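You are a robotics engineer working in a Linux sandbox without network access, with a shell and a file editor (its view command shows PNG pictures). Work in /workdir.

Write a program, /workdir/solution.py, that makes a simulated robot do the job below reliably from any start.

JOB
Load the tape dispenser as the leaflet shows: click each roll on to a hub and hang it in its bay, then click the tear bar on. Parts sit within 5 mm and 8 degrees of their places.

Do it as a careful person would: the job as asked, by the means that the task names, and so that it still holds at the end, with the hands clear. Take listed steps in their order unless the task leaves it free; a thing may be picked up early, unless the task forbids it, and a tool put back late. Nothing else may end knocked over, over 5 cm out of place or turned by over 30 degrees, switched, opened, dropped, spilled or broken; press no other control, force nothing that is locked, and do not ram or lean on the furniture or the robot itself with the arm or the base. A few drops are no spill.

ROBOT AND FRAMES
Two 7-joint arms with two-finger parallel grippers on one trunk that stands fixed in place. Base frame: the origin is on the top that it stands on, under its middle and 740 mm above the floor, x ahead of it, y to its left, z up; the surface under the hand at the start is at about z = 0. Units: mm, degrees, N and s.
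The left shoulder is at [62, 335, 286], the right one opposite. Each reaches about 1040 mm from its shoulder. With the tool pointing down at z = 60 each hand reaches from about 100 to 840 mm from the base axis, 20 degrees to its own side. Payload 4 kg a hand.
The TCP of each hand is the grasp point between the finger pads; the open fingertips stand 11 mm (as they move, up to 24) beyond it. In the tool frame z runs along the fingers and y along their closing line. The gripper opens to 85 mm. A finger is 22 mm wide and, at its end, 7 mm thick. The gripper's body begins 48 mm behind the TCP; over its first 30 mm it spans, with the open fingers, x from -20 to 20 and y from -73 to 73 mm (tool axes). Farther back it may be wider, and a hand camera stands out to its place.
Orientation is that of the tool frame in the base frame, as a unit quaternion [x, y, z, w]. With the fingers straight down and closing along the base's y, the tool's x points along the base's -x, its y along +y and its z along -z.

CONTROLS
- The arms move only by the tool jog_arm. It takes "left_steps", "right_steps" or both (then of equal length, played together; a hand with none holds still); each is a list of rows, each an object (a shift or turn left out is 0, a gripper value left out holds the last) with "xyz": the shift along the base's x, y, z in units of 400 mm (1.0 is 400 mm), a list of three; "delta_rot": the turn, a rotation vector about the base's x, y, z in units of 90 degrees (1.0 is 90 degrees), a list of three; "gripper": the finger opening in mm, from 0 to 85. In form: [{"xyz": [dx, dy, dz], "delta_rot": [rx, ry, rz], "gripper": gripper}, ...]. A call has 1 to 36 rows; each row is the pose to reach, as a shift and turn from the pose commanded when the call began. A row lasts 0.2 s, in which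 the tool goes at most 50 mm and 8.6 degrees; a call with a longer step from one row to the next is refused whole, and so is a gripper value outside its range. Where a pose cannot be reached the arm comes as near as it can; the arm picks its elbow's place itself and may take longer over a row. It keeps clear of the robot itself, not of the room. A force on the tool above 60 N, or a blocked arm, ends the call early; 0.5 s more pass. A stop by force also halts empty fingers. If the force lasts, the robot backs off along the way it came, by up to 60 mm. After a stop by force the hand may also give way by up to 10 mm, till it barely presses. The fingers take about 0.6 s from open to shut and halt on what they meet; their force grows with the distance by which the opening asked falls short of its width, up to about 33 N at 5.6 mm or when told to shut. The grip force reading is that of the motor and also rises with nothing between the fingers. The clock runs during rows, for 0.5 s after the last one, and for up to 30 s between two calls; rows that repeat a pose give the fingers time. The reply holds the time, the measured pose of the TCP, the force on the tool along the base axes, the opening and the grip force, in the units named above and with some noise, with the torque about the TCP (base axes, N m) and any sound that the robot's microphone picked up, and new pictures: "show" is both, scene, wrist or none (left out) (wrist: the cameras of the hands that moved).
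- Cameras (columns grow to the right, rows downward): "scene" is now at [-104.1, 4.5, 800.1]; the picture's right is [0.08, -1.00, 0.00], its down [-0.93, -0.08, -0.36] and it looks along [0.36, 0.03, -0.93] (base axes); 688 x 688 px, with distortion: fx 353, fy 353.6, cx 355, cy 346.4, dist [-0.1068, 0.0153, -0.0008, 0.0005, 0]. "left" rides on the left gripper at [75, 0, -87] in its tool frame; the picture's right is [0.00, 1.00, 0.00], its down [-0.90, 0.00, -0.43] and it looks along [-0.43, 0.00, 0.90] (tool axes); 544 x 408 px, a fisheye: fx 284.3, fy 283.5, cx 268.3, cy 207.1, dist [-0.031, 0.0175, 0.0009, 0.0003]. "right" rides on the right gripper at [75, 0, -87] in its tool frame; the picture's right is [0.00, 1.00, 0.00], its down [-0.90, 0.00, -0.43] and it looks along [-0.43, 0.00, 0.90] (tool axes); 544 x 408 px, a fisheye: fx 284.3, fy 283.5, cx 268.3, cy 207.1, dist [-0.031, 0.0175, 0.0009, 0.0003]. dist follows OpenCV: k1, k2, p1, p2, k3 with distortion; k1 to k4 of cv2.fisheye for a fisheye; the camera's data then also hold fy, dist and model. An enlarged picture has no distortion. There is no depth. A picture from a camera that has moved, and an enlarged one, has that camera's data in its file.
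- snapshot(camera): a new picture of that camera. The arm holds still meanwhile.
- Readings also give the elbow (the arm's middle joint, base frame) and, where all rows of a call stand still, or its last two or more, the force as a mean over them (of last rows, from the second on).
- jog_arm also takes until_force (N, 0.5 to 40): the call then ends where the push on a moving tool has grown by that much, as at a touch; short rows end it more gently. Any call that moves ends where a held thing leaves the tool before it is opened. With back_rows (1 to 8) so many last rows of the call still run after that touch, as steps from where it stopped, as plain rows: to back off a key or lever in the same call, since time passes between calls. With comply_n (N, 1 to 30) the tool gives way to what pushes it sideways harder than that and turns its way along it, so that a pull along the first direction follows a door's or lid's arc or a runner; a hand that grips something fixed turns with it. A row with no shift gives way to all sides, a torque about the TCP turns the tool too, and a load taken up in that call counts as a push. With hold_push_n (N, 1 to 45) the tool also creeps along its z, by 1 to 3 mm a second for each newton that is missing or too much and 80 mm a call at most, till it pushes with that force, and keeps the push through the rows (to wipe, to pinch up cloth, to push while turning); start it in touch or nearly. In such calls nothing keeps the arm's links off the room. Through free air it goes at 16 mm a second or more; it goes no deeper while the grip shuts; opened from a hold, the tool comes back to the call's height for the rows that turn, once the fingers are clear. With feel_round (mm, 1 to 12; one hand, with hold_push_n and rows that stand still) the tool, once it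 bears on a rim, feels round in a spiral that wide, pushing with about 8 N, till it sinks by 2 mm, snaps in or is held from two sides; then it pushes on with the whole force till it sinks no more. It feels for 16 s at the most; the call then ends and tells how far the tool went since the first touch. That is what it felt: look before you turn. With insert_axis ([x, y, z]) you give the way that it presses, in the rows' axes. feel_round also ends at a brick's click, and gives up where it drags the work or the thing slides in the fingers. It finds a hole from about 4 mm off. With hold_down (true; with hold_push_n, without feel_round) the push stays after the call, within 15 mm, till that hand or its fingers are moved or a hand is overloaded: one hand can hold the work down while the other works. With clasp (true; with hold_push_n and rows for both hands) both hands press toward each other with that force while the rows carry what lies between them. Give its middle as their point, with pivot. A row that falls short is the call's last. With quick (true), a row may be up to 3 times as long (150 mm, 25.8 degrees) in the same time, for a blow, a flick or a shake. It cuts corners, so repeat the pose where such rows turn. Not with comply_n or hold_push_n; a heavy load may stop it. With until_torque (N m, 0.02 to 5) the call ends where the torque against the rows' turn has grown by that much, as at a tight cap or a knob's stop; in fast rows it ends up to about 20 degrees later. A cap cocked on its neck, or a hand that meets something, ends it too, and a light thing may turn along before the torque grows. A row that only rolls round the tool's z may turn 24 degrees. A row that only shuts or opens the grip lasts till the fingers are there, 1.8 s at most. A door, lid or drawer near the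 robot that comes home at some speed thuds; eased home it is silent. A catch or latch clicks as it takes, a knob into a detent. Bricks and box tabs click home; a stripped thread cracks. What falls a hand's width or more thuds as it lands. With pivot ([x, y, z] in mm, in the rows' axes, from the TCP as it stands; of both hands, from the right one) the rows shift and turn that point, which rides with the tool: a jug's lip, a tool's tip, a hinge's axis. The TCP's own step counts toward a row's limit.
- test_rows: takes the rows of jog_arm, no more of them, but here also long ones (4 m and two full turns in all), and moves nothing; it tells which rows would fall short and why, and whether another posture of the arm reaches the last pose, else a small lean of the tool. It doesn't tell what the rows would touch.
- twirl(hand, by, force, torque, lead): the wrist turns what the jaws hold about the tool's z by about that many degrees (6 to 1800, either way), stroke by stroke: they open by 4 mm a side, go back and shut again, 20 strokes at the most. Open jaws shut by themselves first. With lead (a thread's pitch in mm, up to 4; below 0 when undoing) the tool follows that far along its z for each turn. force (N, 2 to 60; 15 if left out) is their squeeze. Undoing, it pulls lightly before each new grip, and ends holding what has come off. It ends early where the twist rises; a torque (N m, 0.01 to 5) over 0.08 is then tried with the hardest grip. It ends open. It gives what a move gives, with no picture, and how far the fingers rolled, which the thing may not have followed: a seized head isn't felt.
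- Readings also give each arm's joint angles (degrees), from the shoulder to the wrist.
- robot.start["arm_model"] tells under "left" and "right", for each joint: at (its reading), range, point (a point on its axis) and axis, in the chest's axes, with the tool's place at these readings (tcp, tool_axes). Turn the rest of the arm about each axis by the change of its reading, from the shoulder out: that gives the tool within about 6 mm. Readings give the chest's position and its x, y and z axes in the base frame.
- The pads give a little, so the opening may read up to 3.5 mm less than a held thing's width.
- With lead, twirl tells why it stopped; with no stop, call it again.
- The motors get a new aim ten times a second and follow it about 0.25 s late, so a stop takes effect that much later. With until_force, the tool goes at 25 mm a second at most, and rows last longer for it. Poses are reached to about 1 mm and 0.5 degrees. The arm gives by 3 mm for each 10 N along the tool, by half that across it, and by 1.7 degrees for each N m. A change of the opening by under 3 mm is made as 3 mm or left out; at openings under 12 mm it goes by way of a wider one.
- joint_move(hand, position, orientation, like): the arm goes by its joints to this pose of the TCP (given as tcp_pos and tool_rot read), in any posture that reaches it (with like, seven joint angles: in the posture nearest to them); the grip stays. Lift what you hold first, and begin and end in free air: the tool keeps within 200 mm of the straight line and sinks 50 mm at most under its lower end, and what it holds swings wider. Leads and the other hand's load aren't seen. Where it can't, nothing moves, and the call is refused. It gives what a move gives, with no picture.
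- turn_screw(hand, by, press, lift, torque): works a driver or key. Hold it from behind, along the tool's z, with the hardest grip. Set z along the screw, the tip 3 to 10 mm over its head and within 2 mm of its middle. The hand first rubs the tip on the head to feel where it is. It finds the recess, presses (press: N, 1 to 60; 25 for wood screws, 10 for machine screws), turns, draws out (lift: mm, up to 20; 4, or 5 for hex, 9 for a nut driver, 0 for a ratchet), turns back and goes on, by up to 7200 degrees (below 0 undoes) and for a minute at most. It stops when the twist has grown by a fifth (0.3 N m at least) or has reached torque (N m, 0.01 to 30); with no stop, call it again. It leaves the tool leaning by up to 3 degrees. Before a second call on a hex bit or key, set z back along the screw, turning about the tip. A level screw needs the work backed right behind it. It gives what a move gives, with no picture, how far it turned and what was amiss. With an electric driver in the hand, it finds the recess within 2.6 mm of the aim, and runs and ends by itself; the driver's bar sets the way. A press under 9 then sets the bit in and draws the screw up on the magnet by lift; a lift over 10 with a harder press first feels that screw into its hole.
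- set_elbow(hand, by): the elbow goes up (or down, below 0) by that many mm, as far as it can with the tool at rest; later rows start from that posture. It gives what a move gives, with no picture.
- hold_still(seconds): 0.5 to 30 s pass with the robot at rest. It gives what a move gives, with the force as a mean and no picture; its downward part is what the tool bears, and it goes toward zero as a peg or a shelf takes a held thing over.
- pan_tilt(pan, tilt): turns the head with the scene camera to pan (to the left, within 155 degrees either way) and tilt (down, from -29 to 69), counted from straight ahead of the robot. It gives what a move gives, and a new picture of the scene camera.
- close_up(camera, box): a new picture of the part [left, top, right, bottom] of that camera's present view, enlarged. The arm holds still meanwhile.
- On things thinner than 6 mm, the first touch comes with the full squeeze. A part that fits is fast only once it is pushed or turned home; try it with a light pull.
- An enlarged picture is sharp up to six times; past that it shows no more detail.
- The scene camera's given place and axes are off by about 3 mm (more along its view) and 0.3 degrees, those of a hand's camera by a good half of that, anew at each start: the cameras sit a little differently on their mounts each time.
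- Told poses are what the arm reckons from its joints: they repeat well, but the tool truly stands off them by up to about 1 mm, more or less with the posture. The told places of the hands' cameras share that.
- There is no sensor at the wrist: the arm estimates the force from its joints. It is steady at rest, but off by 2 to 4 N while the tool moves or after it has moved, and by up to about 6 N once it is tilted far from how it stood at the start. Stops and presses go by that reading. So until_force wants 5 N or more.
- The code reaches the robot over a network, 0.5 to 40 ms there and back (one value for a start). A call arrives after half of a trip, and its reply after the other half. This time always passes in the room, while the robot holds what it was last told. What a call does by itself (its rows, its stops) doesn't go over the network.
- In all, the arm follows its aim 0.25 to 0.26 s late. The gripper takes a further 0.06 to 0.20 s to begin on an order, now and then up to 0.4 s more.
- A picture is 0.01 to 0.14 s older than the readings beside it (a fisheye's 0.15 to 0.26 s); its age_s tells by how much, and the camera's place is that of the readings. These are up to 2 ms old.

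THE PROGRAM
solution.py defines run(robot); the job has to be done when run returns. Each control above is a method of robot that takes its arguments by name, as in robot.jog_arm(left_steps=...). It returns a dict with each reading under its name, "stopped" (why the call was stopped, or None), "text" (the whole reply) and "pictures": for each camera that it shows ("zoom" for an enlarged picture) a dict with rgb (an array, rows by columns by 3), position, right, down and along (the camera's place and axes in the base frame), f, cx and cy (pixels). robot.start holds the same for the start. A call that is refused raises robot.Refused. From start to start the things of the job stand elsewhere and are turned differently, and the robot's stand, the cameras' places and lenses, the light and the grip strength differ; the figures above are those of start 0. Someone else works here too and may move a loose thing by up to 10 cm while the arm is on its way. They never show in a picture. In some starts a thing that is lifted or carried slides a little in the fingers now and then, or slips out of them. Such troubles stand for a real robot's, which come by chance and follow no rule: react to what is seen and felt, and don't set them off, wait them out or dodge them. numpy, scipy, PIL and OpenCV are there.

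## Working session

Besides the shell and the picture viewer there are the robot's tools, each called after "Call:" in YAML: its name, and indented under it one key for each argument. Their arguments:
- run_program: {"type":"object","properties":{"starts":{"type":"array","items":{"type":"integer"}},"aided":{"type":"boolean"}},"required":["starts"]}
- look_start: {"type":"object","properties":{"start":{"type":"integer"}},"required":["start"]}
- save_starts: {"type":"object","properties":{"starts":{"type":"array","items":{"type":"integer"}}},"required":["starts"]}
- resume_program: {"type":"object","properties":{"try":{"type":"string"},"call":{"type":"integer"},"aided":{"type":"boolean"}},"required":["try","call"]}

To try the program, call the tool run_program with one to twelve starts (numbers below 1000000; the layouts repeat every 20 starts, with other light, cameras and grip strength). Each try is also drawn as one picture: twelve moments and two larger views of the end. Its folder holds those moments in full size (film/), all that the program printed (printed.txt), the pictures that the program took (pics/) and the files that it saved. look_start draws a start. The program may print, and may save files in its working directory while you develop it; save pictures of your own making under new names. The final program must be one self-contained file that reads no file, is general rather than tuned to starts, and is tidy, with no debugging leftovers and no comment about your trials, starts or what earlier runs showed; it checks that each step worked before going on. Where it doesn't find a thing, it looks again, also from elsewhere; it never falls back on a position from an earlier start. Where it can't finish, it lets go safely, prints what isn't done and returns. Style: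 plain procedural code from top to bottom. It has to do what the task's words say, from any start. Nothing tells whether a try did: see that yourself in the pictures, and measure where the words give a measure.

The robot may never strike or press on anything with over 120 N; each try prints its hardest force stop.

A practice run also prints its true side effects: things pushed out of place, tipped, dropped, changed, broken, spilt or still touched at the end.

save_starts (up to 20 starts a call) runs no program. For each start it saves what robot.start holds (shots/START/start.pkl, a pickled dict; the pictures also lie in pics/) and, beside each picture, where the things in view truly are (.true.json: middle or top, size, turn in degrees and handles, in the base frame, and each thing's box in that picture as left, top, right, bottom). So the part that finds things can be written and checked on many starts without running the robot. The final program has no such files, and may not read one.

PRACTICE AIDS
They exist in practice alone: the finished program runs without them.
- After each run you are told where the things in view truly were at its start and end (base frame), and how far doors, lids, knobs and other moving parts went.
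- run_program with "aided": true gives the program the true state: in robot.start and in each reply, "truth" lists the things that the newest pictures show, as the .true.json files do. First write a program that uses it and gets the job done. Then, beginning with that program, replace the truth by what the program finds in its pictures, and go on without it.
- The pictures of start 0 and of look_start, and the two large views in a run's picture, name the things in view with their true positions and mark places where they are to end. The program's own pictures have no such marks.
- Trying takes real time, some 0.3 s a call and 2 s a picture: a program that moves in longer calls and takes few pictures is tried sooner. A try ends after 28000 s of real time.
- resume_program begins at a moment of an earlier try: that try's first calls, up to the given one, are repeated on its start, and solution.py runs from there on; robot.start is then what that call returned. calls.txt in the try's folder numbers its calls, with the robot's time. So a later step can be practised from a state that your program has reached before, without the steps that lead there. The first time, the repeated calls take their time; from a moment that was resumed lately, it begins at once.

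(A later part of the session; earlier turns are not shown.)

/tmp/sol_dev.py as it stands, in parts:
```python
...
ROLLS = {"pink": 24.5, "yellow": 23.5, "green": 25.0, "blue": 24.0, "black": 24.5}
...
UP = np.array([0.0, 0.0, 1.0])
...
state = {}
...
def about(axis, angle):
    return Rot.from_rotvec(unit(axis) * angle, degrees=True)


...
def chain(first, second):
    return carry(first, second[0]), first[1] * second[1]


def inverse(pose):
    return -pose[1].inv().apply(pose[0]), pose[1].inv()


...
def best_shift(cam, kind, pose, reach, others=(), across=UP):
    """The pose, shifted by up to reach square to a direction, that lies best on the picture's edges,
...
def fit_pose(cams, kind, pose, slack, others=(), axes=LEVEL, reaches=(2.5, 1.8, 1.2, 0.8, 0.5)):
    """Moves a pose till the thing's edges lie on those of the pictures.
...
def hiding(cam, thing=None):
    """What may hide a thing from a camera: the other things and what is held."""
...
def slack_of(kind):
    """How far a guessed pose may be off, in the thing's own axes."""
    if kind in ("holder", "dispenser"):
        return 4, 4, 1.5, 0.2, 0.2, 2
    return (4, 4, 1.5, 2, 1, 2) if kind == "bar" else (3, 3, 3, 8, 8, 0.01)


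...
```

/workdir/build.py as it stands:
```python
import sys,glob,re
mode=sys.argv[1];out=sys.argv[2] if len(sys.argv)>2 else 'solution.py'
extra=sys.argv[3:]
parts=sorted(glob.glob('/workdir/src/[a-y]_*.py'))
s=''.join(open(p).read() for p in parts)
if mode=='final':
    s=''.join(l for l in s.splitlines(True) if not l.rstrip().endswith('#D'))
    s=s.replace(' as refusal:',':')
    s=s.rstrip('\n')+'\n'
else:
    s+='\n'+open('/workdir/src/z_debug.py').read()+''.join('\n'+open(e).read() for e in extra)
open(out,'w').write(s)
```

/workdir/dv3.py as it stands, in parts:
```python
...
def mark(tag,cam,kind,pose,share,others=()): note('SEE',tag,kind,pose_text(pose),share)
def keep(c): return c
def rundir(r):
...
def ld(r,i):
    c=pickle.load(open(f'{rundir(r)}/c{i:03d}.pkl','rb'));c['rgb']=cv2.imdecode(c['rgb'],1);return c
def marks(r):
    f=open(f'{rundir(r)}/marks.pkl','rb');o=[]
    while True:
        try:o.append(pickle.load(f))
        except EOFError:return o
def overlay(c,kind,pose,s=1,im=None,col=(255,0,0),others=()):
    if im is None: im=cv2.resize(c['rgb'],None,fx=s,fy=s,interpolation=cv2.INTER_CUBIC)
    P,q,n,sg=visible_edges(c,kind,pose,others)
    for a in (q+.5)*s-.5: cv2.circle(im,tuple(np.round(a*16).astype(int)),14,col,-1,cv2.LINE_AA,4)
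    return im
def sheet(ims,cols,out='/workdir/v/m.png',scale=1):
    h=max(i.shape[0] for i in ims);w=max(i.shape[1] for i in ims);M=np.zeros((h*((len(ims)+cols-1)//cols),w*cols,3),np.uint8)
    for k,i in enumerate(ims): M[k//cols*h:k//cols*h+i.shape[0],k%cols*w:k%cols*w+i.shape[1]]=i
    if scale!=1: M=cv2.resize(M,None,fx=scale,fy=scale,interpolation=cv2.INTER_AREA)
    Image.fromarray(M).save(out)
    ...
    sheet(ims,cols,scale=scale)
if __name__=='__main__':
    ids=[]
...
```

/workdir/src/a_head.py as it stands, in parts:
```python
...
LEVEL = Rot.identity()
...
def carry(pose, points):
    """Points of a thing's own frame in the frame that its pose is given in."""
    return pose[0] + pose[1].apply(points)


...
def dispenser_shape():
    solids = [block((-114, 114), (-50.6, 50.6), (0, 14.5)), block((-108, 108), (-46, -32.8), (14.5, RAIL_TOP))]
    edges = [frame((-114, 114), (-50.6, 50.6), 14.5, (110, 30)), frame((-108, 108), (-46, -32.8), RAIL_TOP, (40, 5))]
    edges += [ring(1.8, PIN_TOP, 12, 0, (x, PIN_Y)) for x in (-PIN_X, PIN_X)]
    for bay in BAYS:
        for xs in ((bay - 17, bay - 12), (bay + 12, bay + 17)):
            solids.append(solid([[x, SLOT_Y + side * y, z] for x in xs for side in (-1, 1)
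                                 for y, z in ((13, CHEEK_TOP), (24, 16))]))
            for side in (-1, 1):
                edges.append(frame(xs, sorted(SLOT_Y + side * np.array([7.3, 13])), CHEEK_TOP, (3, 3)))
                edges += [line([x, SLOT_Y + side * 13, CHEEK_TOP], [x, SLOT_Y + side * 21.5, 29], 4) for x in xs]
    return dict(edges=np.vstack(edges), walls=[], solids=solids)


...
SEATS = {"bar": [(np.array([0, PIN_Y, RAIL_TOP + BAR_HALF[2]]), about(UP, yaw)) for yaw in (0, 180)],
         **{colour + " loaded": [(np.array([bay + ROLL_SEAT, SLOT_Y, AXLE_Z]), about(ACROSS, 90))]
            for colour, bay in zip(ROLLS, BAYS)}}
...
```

View /workdir/v/m.png

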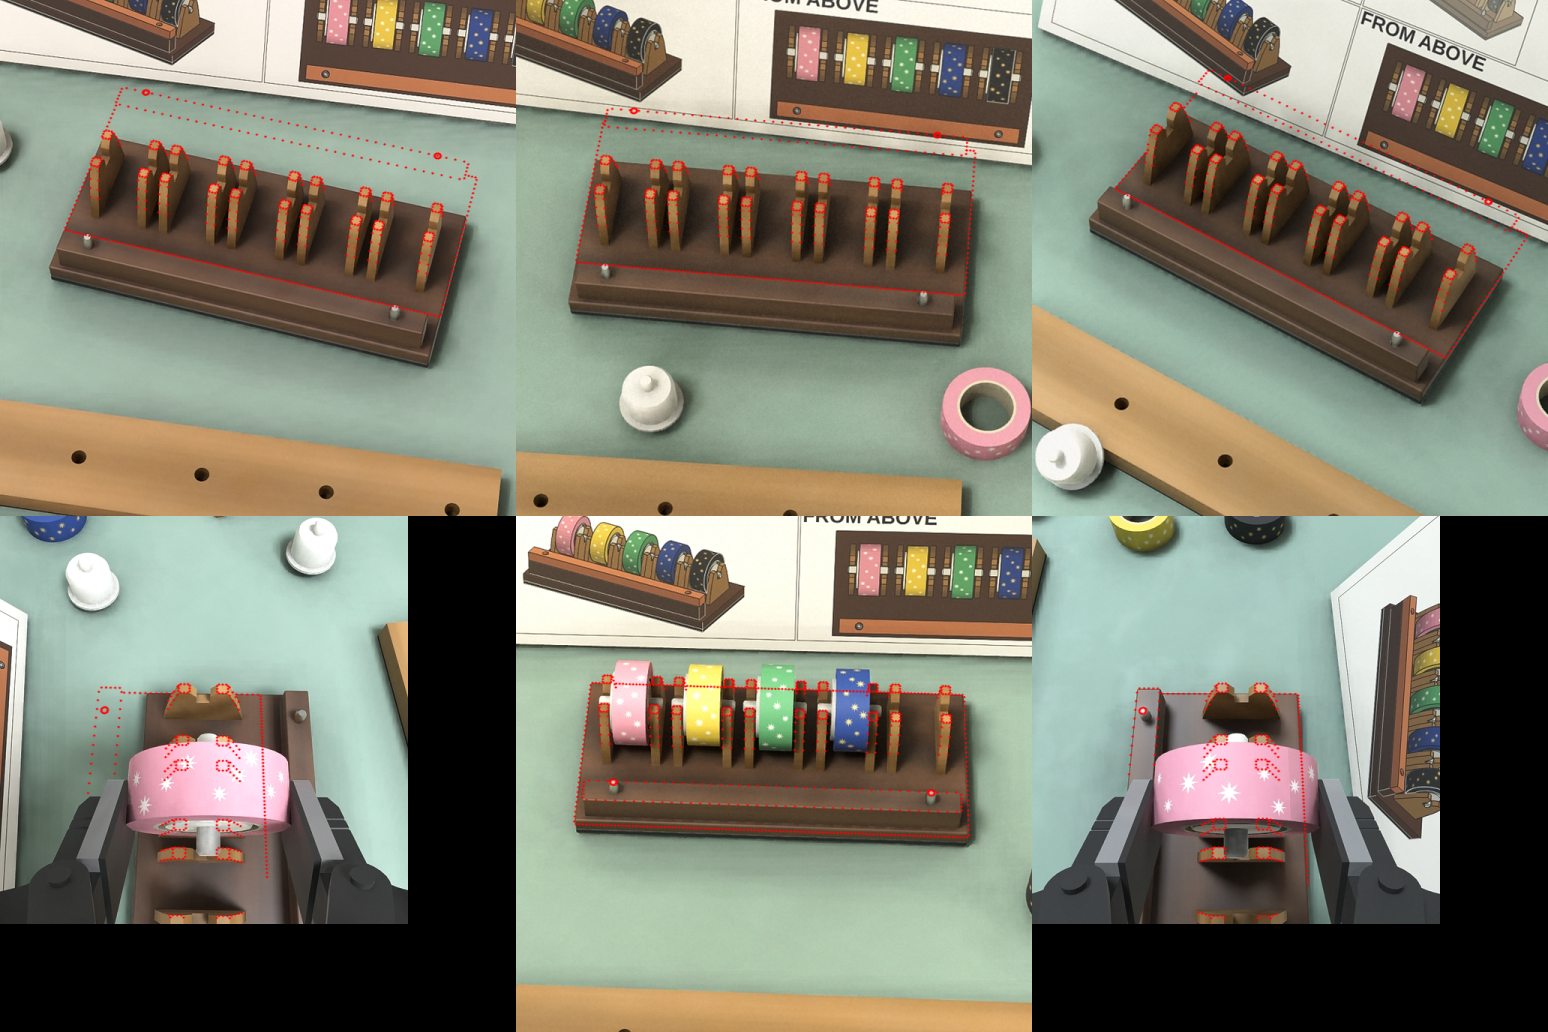

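```bash
cd /workdir && awk '/STEP black held black loaded/{f=1} f' runs/016_start32/log.txt | head -36 | cut -c1-200; python3 dv3.py 016_start32 3 0.8 115 116 117 130 95 75
```

```text
STEP black held black loaded
ranked 14 [(16.4, 'right', 69), (19.8, 'right', 68), (19.8, 'right', 69)] [-15.  41. -23. 114. -59.  42. 138.]
    560.7 joint r [216.1, -115.0, 198.2] [-33.3, -7.4, -26.6] F [1.6, 2.4, -1.5] g 48.0 j [36, 27, -33, 106, 15, 80, 68] like [37, 27, -32, 106, 15, 80, 69]   
    563.2 joint r [237.0, -59.0, 198.1] [-65.3, 27.9, -24.4] F [-2.8, -0.9, 1.2] g 48.0 j [11, 28, -27, 108, -20, 68, 95] like [11, 28, -27, 108, -20, 68, 95]   
    566.1 joint r [463.3, -88.6, 137.7] [-90.1, 49.5, 0.1] F [-0.8, -0.1, 1.5] g 48.0 j [-16, 41, -25, 114, -58, 41, 137] like [-15, 41, -23, 114, -59, 42, 138]   
    567.6 jog_a r [463.7, -143.2, 138.4] [-90.0, 49.8, 0.3] F [0.0, 0.4, 1.1] g 48.0   
SEE 115 locate dispenser [449.7  12.4   3.8] tilt 0.2 toward 152 yaw -90.2 share 0.56
    569.3 jog_a r [462.8, -90.9, 107.7] [-90.1, 49.9, -0.1] F [-0.6, -1.4, 1.8] g 48.0   
SEE 116 held black loaded [462.9 -72.9  97.5] tilt 90.3 toward -90 yaw 179.0 share 0.98
   in hand [ 3.72  0.13 20.38] -> [ 3.77  0.14 20.31] [-0.02  0.09  0.02]
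    570.6 jog_a r [463.9, -91.1, 96.2] [-90.5, 49.3, -0.0] F [-0.3, -0.9, 3.8] g 48.0   
    571.7 jog_a r [463.7, -90.1, 96.2] [-89.9, 49.8, -0.1] F [-0.3, -0.6, 2.9] g 48.0   
    574.7 jog_a r [463.9, -90.3, 86.8] [-89.9, 49.8, -0.1] F [-0.8, 0.1, 1.9] g 48.0 {'until_force': 6} stopped in row 12 (right hand): the force on the tool changed by as much as was asked; the comma
    576.0 jog_a r [463.7, -90.5, 86.7] [-89.9, 49.7, 0.1] F [-0.1, -0.3, 2.9] g 48.0 {'until_force': 6} stopped in row 4 (right hand): the force on the tool changed by as much as was asked; the comman
   bears at [ 0.04 -0.02 27.61]
    577.6 jog_a r [464.0, -90.1, 108.3] [-90.5, 49.7, -0.0] F [-0.2, -1.1, -1.6] g 48.0   
    579.3 jog_a r [463.5, -145.2, 140.9] [-89.9, 49.7, 0.2] F [1.1, 0.1, 0.6] g 48.0   
SEE 117 locate dispenser [449.6  11.9   4.2] tilt 0.2 toward 159 yaw -90.1 share 0.58
    581.0 jog_a r [463.6, -90.7, 108.0] [-90.0, 49.7, 0.2] F [0.7, -1.7, 1.7] g 48.0   
SEE 118 held black loaded [463.8 -72.8  97.8] tilt 90.1 toward -90 yaw 179.5 share 0.98
   in hand [ 3.77  0.14 20.31] -> [ 3.8   0.14 20.26] [ 0.   -0.01 -0.  ]
    582.3 jog_a r [463.5, -91.3, 97.0] [-89.9, 49.7, 0.2] F [0.5, -0.5, 2.8] g 48.0   
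    585.1 jog_a r [464.1, -91.3, 86.9] [-89.9, 49.7, 0.2] F [1.0, -1.9, 3.2] g 48.0 {'until_force': 6} stopped in row 11 (right hand): the force on the tool changed by as much as was asked; the comman
    586.5 jog_a r [464.0, -91.7, 86.8] [-89.9, 49.7, 0.2] F [1.1, -1.3, 3.3] g 48.0 {'until_force': 6} stopped in row 4 (right hand): the force on the tool changed by as much as was asked; the command
   bears at [ 0.32 -0.68 27.46]
    588.0 jog_a r [463.7, -91.1, 108.6] [-89.9, 49.7, 0.2] F [0.8, -1.4, -0.5] g 48.0   
    589.7 jog_a r [463.9, -145.3, 141.4] [-90.0, 49.7, 0.2] F [0.5, 0.3, 0.1] g 48.0   
SEE 119 locate dispenser [449.6  11.8   4.2] tilt 0.2 toward 163 yaw -90.2 share 0.56
    591.4 jog_a r [463.2, -91.1, 108.1] [-89.9, 49.7, 0.2] F [0.6, -3.3, 1.7] g 48.0   
SEE 120 held black loaded [463.4 -73.2  97.9] tilt 90.0 toward -90 yaw 179.7 share 0.98
   in hand [ 3.8   0.14 20.26] -> [ 3.79  0.14 20.28] [ 0.01 -0.03 -0.01]
    592.6 jog_a r [463.8, -91.1, 96.2] [-89.9, 49.7, 0.2] F [0.7, 0.0, 1.5] g 48.0   
    595.4 jog_a r [463.9, -91.0, 87.1] [-89.9, 49.7, 0.2] F [-0.6, -1.1, 2.2] g 48.0 {'until_force': 6} stopped in row 11 (right hand): the force on the tool changed by as much as was asked; the comma
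    596.8 jog_a r [463.8, -91.3, 87.0] [-89.9, 49.7, 0.2] F [-0.2, -1.4, 1.7] g 48.0 {'until_force': 6} stopped in row 4 (right hand): the force on the tool changed by as much as was asked; the comman
   bears at [ 0.19 -0.16 27.59]
    598.3 jog_a r [463.6, -91.2, 108.1] [-89.9, 49.7, 0.2] F [0.1, -0.3, -1.2] g 48.0   Traceback (most recent call last):
  File "/workdir/dv3.py", line 43, in <module>
    show(sys.argv[1],ids,int(sys.argv[2]),float(sys.argv[3]),'raw' not in sys.argv)
    ~~~~^^^^^^^^^^^^^^^^^^^^^^^^^^^^^^^^^^^^^^^^^^^^^^^^^^^^^^^^^^^^^^^^^^^^^^^^^^^
  File "/workdir/dv3.py", line 34, in show
    if over: overlay(c,m[2],m[3],im=im,col=[(255,0,0),(0,0,255),(255,0,255)][k%3])
             ~~~~~~~^^^^^^^^^^^^^^^^^^^^^^^^^^^^^^^^^^^^^^^^^^^^^^^^^^^^^^^^^^^^^^
  File "/workdir/dv3.py", line 21, in overlay
    P,q,n,sg=visible_edges(c,kind,pose,others)
             ~~~~~~~~~~~~~^^^^^^^^^^^^^^^^^^^^
  File "<string>", line 297, in visible_edges
  File "<string>", line 283, in cargo
KeyError: 'placed'
```

View /workdir/v/m.png

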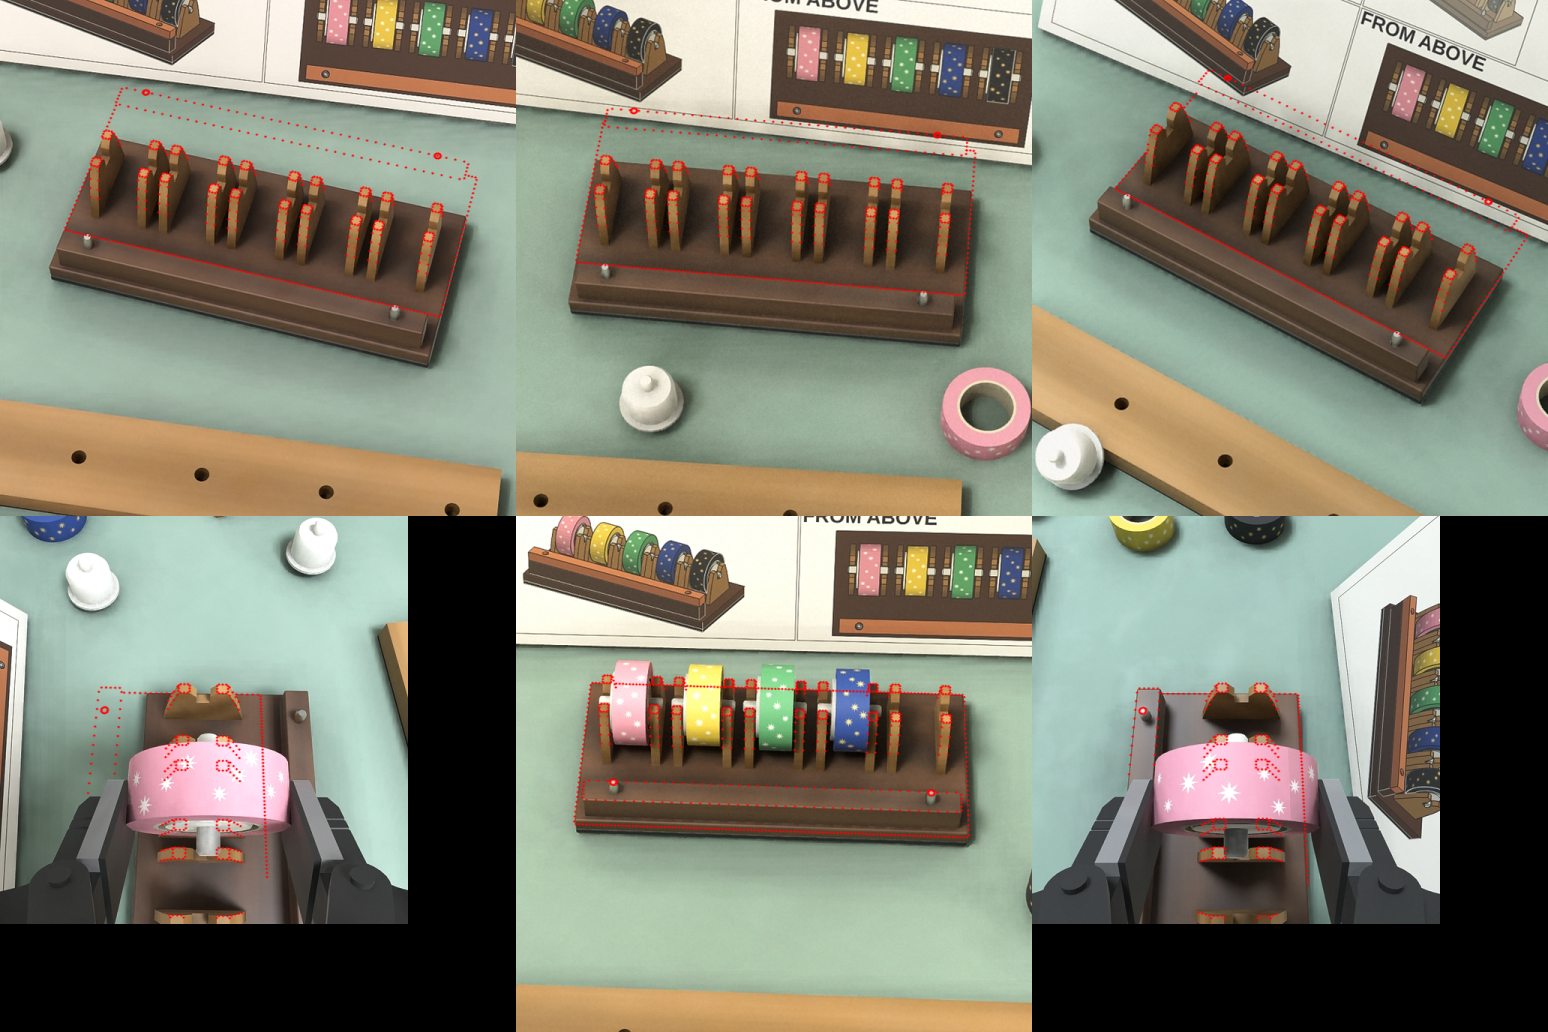

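```bash
cd /workdir && sed -i 's/^def keep(c): return c/def keep(c): return c\nstate.update(things=[],held=None,placed=set())/' dv3.py && python3 dv3.py 016_start32 3 0.8 115 130 95 && cp v/m.png v/m1.png
```

```text
(no output)
```

View /workdir/v/m1.png

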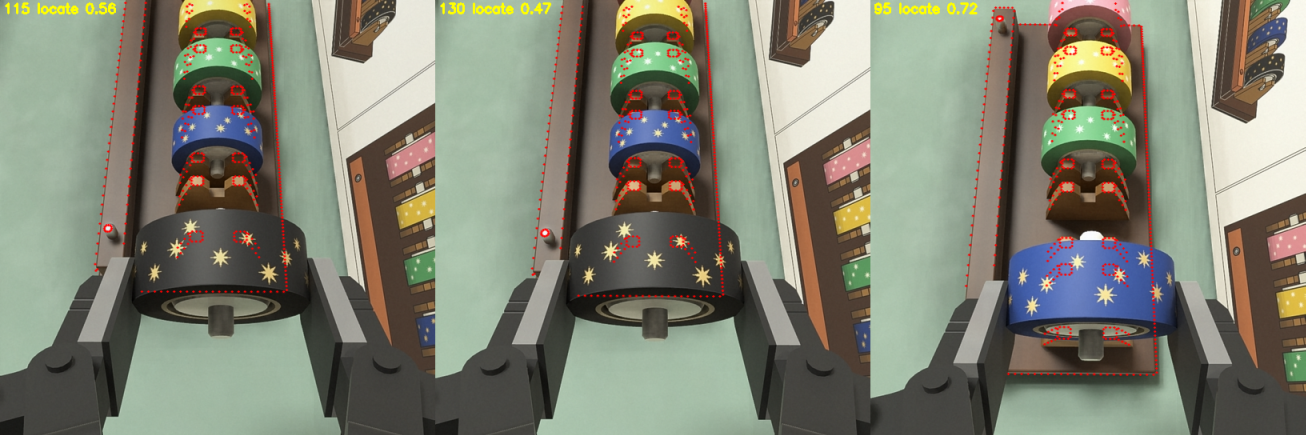

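```bash
cd /workdir && cat > t3.py <<'EOF'
exec(open('dv3.py').read().split("if __name__")[0])
def cases(runs):
  for run in runs:
    ms=marks(run);placed=[];prev=None
    for k,m in enumerate(ms):
        if m[1]=='locate' and m[2]=='dispenser':
            c=ld(run,m[0]);held=[x for x in ms[:k] if x[1]=='held'][-1];hc=ld(run,held[0])
            col=held[2].split()[0];n=(list(ROLLS)+['bar']).index(col)
            state.update(things=[],placed=set(x+' loaded' for x in list(ROLLS)[:n]),held=dict(kind=held[2],hand=c['name'],**{'in hand':chain(inverse(hc['tool']),held[3])}))
            yield run,m,c,col
if __name__=='__main__':
  for run,m,c,col in cases(['016_start32']):
    true=(np.array([448.6,14.6,0]),about(UP,-90.05))
    out=[]
    for reach in (0.1,14):
        g=best_shift(c,'dispenser',true,reach,hiding(c))[0]
        p,s=fit_pose([c],'dispenser',g,slack_of('dispenser'),hiding(c),axes=g[1])
        out+=[np.round(g[0]-true[0],1),np.round(p[0]-true[0],1),round(s,2)]
    print(m[0],col,np.round(m[3][0]-true[0],1),*out)
EOF
python3 t3.py
```

```text
35 pink [ 0.2  0.5 -0.1] [0.  0.4 0. ] [-0.   0.6 -0.2] 0.82 [0.  0.9 0. ] [-0.   0.6 -0.2] 0.82
55 yellow [ 0.4  0.5 -0.2] [0.4 0.4 0. ] [ 0.3  0.6 -0.1] 0.74 [0.  0.9 0. ] [ 0.3  0.6 -0.1] 0.74
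75 green [0.6 0.  0.2] [0.4 0.  0. ] [ 0.4 -0.1  0.7] 0.74 [0.9 0.  0. ] [ 0.4 -0.1  0.7] 0.73
95 blue [ 0.6 -0.5  0.6] [0.5 0.  0. ] [ 0.5 -0.4  0.6] 0.71 [0.9 0.  0. ] [ 0.6 -0.4  0.6] 0.71
115 black [ 1.1 -2.2  3.8] [0. 0. 0.] [ 1.1 -1.8  3.6] 0.52 [0. 0. 0.] [ 1.1 -1.8  3.6] 0.52
117 black [ 1.  -2.7  4.2] [ 0.  -0.5  0. ] [-0.1 -0.4 -0.1] 0.73 [ 0.  -0.9  0. ] [-0.1 -0.4 -0.1] 0.73
119 black [ 1.  -2.8  4.2] [ 0.  -0.5  0. ] [-0.2 -0.4 -0.3] 0.73 [ 0.  -0.9  0. ] [ 0.8 -2.1  3.4] 0.5
130 black [ 1.2 -2.1  2.5] [ 0.5 -0.5  0. ] [ 0.4 -0.8 -0.2] 0.73 [ 0.9 -0.9  0. ] [ 0.4 -0.8 -0.2] 0.74
153 black [ 1.5 -1.5  3.4] [0.5 0.  0. ] [0.5 0.1 0.1] 0.74 [0.9 0.  0. ] [ 1.4 -1.4  3.4] 0.52
163 black [ 0.9 -1.8  3.1] [ 0.  -0.5  0. ] [-0.  -0.2 -0.1] 0.73 [ 0.  -0.9  0. ] [-0.  -0.2 -0.1] 0.72
196 black [ 1.4 -1.8  3.1] [ 0.5 -0.5  0. ] [ 0.4 -0.3  0. ] 0.75 [ 0.9 -0.9  0. ] [ 0.4 -0.4  0. ] 0.74
```

```bash
cd /workdir && sed -i 's/14.5, (110, 30))/14.5, (45, 20))/' src/a_head.py && cat > t4.py <<'EOF'
exec(open('t3.py').read().split("if __name__=='__main__':\n  for run")[0])
rng=np.random.default_rng(0)
def A(c,g,o):
    for _ in range(1): p,s=fit_pose([c],'dispenser',g,(4,4,1.5,.2,.2,2),o,axes=g[1])
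    return p,s
def B(c,g,o):
    p,s=fit_pose([c],'dispenser',g,(4,4,.01,.01,.01,2),o,axes=g[1])
    return p,s
def C(c,g,o):
    p,s=B(c,g,o)
    return fit_pose([c],'dispenser',p,(2,2,.5,.1,.1,1),o,axes=g[1],reaches=(.8,.5,.5))
res={f:[] for f in 'ABC'}
runs=['015_start0','015_start2','015_start4','016_start21','016_start25','016_start26','016_start27','016_start29','016_start32']
for run in runs:
    ms=[m for m in marks(run) if m[1]=='locate' and m[2]=='dispenser' and m[4]>.65]
    true=(np.median([m[3][0] for m in ms],0)*[1,1,0],about(UP,np.median([m[3][1].as_euler('ZYX',degrees=True)[0] for m in ms])))
    for _,m,c,col in cases([run]):
        o=hiding(c);line_=[]
        for k in range(3):
            g=(true[0]+np.r_[rng.normal(0,3,2),0],about(UP,rng.normal(0,.3))*true[1])
            g=best_shift(c,'dispenser',g,14,o)[0]
            for f in 'ABC':
                p,s=globals()[f](c,g,o)
                seat=SEATS[col+' loaded' if col!='bar' else col][0]
                e=carry(inverse(chain(true,(seat[0],LEVEL))),chain(p,seat)[0]);res[f].append([*e,s])
for f in res:
    r=np.array(res[f]);print(f,'mean',r.mean(0),'std',r.std(0),'max',abs(r).max(0),'min share',r[:,3].min(),'n>1.2',(abs(r[:,:2]).max(1)>1.2).sum(),len(r))
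EOF
python3 t4.py
```

```text
A mean [ 0.1  -0.12  0.15  0.77] std [0.36 0.39 0.51 0.06] max [1.01 1.49 1.25 0.89] min share 0.6464646464646465 n>1.2 6 180
B mean [-0.02 -0.14  0.    0.74] std [0.35 0.38 0.   0.06] max [1.09 1.38 0.   0.87] min share 0.5938697318007663 n>1.2 6 180
C mean [ 0.03 -0.14  0.06  0.76] std [0.34 0.38 0.2  0.06] max [1.07 1.44 0.73 0.88] min share 0.6168582375478927 n>1.2 6 180
```

```bash
cd /workdir && f(){ grep -nE "SETBACK|SURVEY|SEE|STEP|^   [a-z]|ranked|onward|clear way|short|refused" $1 | cut -c1-190; }; f runs/016_start26/log.txt | grep -B12 -A28 -m1 SETBACK; echo ------; f runs/016_start27/log.txt | grep -B7 -A1 SETBACK
```

```text
616:ranked 12 [(18.9, 'right', 31), (19.5, 'right', 31), (19.5, 'right', 32)] [-19.  63. -66. 109.  31.  13.  50.]
621:SEE 120 locate dispenser [446.7 153.    1.2] tilt 0.1 toward 4 yaw -87.4 share 0.81
623:SEE 121 held black loaded [464.8  68.8  94.3] tilt 89.8 toward -88 yaw 3.0 share 0.95
624:   in hand [ 2.98  0.03 19.86] -> [ 3.01  0.03 19.79] [ 0.01  0.01 -0.01]
627:   bears at [-0.01  0.51 -1.39]
630:SEE 122 locate black loaded [465.5  69.1  44.9] tilt 90.2 toward -87 yaw 2.4 share 0.9
631:   off seat [ 0.25  0.31 -1.13] 0.36
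632:STEP bar held None
633:onward {'left': [4.0, 5.3, 5.2, 7.0, 6.9, 9.2, 9.7], 'right': [4.1, 5.6, 5.0, 8.3, 6.3, 9.6, 8.1]}
634:ranked 57 [(19.9, 'right', 0), (20.2, 'right', 0), (20.2, 'left', 0)] [ 14.  41. -45. 108.  41.  53.  99.]
639:SEE 123 locate bar [371.3 -70.2   5.1] tilt 4.9 toward 87 yaw -0.1 share 0.99
640:ranked 0 [] 
641:SETBACK 703.6 no hand can get there
646:SEE 125 confirm dispenser [445.5 151.9   4.3] tilt 0.3 toward -164 yaw -87.8 share 0.63
647:SEE 126 confirm holder [262.4 169.1   4. ] tilt 0.2 toward -107 yaw 89.6 share 1.0
648:SEE 127 confirm bar [370.6 -72.    5.5] tilt 5.7 toward 95 yaw -0.3 share 0.96
649:SEE 128 confirm pink loaded [458.1 236.6  46.9] tilt 90.2 toward -88 yaw 42.1 share 0.64
650:SEE 129 confirm yellow loaded [460.5 194.   47. ] tilt 90.3 toward -88 yaw 49.6 share 0.65
651:SEE 130 confirm green loaded [461.9 153.   47.2] tilt 90.2 toward -88 yaw 41.2 share 0.71
652:SEE 131 confirm blue loaded [482.9 113.6  23.8] tilt 87.3 toward 93 yaw 3.3 share 0.69
653:SEE 132 confirm black loaded [464.   67.5  47.6] tilt 90.6 toward -87 yaw 67.3 share 0.75
654:SURVEY [-4.54 -0.92  0.  ] 
655:   dispenser [448.2 152.5   0.4] tilt 0.3 toward -164 yaw -87.8 
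656:   holder [264.  169.7   0.5] tilt 0.2 toward -107 yaw 89.6 
657:   bar [369.5 -71.8   7.3] tilt 5.7 toward 95 yaw -0.3 
658:   pink loaded [459.3 236.   45.4] tilt 90.1 toward -88 yaw 16.3 
659:   yellow loaded [461.  194.   45.3] tilt 90.1 toward -88 yaw 16.3 
660:   green loaded [462.6 152.   45.2] tilt 90.1 toward -88 yaw 16.3 
661:   blue loaded [456.9 109.3  58.4] tilt 87.3 toward 93 yaw 3.3 
662:   black loaded [465.9  68.1  45.1] tilt 90.1 toward -88 yaw 16.3
663:STEP blue held None
664:onward {'left': [inf, inf, inf, inf, inf, inf, inf, inf, inf, inf, inf, inf, inf], 'right': [inf, inf, inf, inf, inf, inf, inf, inf, inf, inf, inf, inf, inf]}
665:ranked 0 [] 
666:SETBACK 708.8 no hand can get there
669:SEE 135 confirm dispenser [445.5 151.8   4.4] tilt 0.3 toward -166 yaw -87.8 share 0.64
670:SEE 136 confirm holder [262.4 169.1   4. ] tilt 0.2 toward -108 yaw 89.6 share 1.0
671:SEE 137 confirm bar [370.6 -72.    5.5] tilt 5.7 toward 95 yaw -0.3 share 0.97
672:SEE 138 confirm pink loaded [458.2 236.6  46.8] tilt 90.3 toward -88 yaw 47.3 share 0.65
673:SEE 139 confirm yellow loaded [460.4 194.   47. ] tilt 90.3 toward -88 yaw 48.4 share 0.67
674:SEE 140 confirm green loaded [461.9 153.   47.1] tilt 90.3 toward -88 yaw 45.2 share 0.69
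675:SEE 141 confirm blue loaded [482.9 113.6  23.7] tilt 87.4 toward 93 yaw 3.3 share 0.68
------
34:   black [281.6 380.    9.6] tilt 0.2 toward 48 yaw -0.0 
35:   hub [188.6  21.6  17.7] tilt 152.9 toward -22 yaw 118.1 
36:   hub [143.9 129.   18.5] tilt 0.5 toward -144 yaw -0.0 
37:   hub [433.7 332.5  18.5] tilt 0.6 toward -159 yaw -0.0
38:STEP pink held None
39:onward {'left': [11.9, 12.6, 12.8, 14.3, 15.0, 18.0, 19.7, 33.0, 23.1, inf, inf, inf, inf], 'right': [11.6, 12.1, 12.6, 14.0, 14.8, 19.8, 19.3, 32.6, 24.0, inf, inf, inf, inf]}
40:ranked 0 [] 
41:SETBACK 11.3 no hand can get there
44:SEE 25 confirm dispenser [393.5  47.6  -1.4] tilt 0.2 toward 156 yaw -86.2 share 0.75
--
293:   in hand [ 3.57  0.01 20.04] -> [ 3.57 -0.02 20.08] [-0.04  0.11  0.03]
296:   bears at [ 0.5   0.54 -0.43]
299:SEE 80 locate yellow loaded [406.1  90.3  45.6] tilt 90.3 toward -86 yaw 4.1 share 0.78
300:   off seat [0.63 0.36 0.58] 0.35
301:STEP green held None
302:onward {'left': [12.0, 12.6, 12.6, 14.9, 15.4, 18.1, 19.7, 33.2, 23.1, inf, inf, inf, inf], 'right': [11.6, 12.0, 12.6, 13.9, 15.4, 20.9, 19.2, 32.8, 22.8, inf, inf, inf, inf]}
303:ranked 0 [] 
304:SETBACK 302.7 no hand can get there
311:SEE 82 confirm dispenser [394.6  48.7  -1.8] tilt 0.2 toward 163 yaw -86.2 share 0.71
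```

```bash
cd /workdir && for r in runs/016* runs/015*; do echo $r $(awk '/SURVEY/{exit} /SEE/' $r/log.txt | grep " hub " | sed 's/.*tilt \([0-9.]*\) .*share/\1/' | awk '{printf "%d:%s ",$1,$2}') "|" $(grep "SEE .* locate hub" $r/log.txt | sed 's/.*tilt \([0-9.]*\) .*share/\1/' | awk '$1>3||$2<0.72{printf "%d:%s ",$1,$2}'); done; grep -E "SEE .* hub " runs/016_start27/log.txt | head -12;  grep -E "SEE .* hub " runs/016_start25/log.txt | head -8
```

```text
runs/016_start21 0:0.62 36:0.56 0:0.71 0:0.78 0:0.73 | 36:0.81 36:0.93
runs/016_start23 0:0.7 0:0.67 0:0.65 0:0.7 0:0.69 |
runs/016_start25 0:0.51 0:0.49 0:0.53 0:0.64 0:0.56 101:0.26 98:0.32 138:0.25 98:0.25 1:0.62 54:0.25 56:0.19 | 0:0.68 0:0.71
runs/016_start26 0:0.63 0:0.69 0:0.69 36:0.6 0:0.65 | 36:0.79 36:0.94
runs/016_start27 27:0.4 152:0.56 0:0.54 0:0.63 0:0.64 99:0.23 98:0.31 94:0.18 67:0.3 61:0.2 137:0.26 | 36:0.91 36:0.98 0:0.7
runs/016_start28 151:0.56 0:0.59 0:0.61 0:0.62 0:0.69 | 0:0.67 0:0.7
runs/016_start29 0:0.61 0:0.67 29:0.65 0:0.7 90:0.34 100:0.25 63:0.21 109:0.26 146:0.21 1:0.63 | 28:0.68 29:0.81 0:0.71 0:0.71
runs/016_start30 0:0.69 0:0.63 31:0.59 1:0.6 141:0.31 141:0.3 69:0.23 55:0.33 141:0.19 0:0.71 | 31:0.78 32:0.85
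runs/016_start31 0:0.78 0:0.73 0:0.77 57:0.49 101:0.26 143:0.32 67:0.33 96:0.24 136:0.29 28:0.69 0:0.67 | 28:0.61 28:0.88
runs/016_start32 1:0.59 0:0.58 0:0.7 0:0.71 0:0.73 |
runs/015_start0 0:0.66 34:0.78 0:0.74 0:0.7 0:0.74 | 34:0.93 34:0.96 99:0.08 27:0.83 27:0.84
runs/015_start2 1:0.69 0:0.7 0:0.69 0:0.7 0:0.67 |
runs/015_start4 0:0.63 0:0.75 0:0.77 0:0.71 0:0.65 | 0:0.71
SEE 12 confirm hub [ 272.6 -169.8   18.7] tilt 27.8 toward -105 yaw 0.0 share 0.4
SEE 13 confirm hub [189.   21.6  16.3] tilt 152.9 toward -22 yaw 118.1 share 0.56
SEE 14 confirm hub [ 354.7 -174.8   18.6] tilt 0.4 toward 142 yaw 0.0 share 0.54
SEE 15 confirm hub [143.9 129.   18.3] tilt 0.5 toward -144 yaw -0.0 share 0.63
SEE 16 confirm hub [433.6 332.5  18.7] tilt 0.6 toward -159 yaw -0.0 share 0.64
SEE 17 confirm hub [ 32.4 383.6  16.2] tilt 99.3 toward 178 yaw -179.8 share 0.23
SEE 18 confirm hub [ 20.6 330.8  15.5] tilt 98.2 toward -180 yaw -179.9 share 0.31
SEE 19 confirm hub [679.6 137.3  15.7] tilt 94.2 toward -87 yaw 3.1 share 0.18
SEE 20 confirm hub [  27.3 -299.7   20.2] tilt 67.3 toward -59 yaw 18.1 share 0.3
SEE 22 confirm hub [ 70.7 374.8  21.5] tilt 61.6 toward -89 yaw 0.6 share 0.2
SEE 23 confirm hub [194.8  44.2  16.5] tilt 137.2 toward -114 yaw -51.1 share 0.26
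SEE 33 confirm hub [ 272.8 -170.2   18.3] tilt 36.3 toward -93 yaw -1.0 share 0.59
SEE 12 confirm hub [ 420.2 -126.8   19.2] tilt 0.2 toward -152 yaw -0.0 share 0.51
SEE 13 confirm hub [ 349.8 -165.1   19.8] tilt 0.3 toward -53 yaw -0.0 share 0.49
SEE 14 confirm hub [184.4 176.   19.1] tilt 0.5 toward -140 yaw -0.0 share 0.53
SEE 15 confirm hub [267.7 292.6  19.3] tilt 0.8 toward -137 yaw -0.0 share 0.64
SEE 16 confirm hub [263.4 233.4  19.1] tilt 0.4 toward -107 yaw -0.0 share 0.56
SEE 17 confirm hub [ 43.5 380.9  15.9] tilt 101.4 toward -177 yaw -179.8 share 0.26
SEE 18 confirm hub [ 28.  332.5  16.2] tilt 98.8 toward 180 yaw -179.9 share 0.32
SEE 19 confirm hub [ 537.4 -379.5   16.4] tilt 138.4 toward 36 yaw -111.6 share 0.25
```

```bash
cd /workdir && cat > t5.py <<'EOF'
exec(open('dv3.py').read().split("if __name__")[0])
ims=[]
for run,i in (('016_start27',12),('016_start27',13),('016_start25',13),('016_start28',12),('016_start31',15),('016_start21',13)):
    m=[m for m in marks(run) if m[0]==i][0];c=ld(run,i);h=c['rgb'].shape[0];a,b=h//5,h*4//5
    ims+=[c['rgb'][a:b,a:b],overlay(c,'hub',m[3])[a:b,a:b]];print(c['rgb'].shape,c['f']/np.linalg.norm(m[3][0]-c['position']))
sheet(ims,4,scale=.75)
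EOF
python3 t5.py
```

```text
(688, 688, 3) 2.904137751284086
(688, 688, 3) 3.1826349652689325
(688, 688, 3) 3.0096691709935888
(688, 688, 3) 3.1951808051052217
(688, 688, 3) 2.7367093847126283
(688, 688, 3) 2.8087126518977787
```

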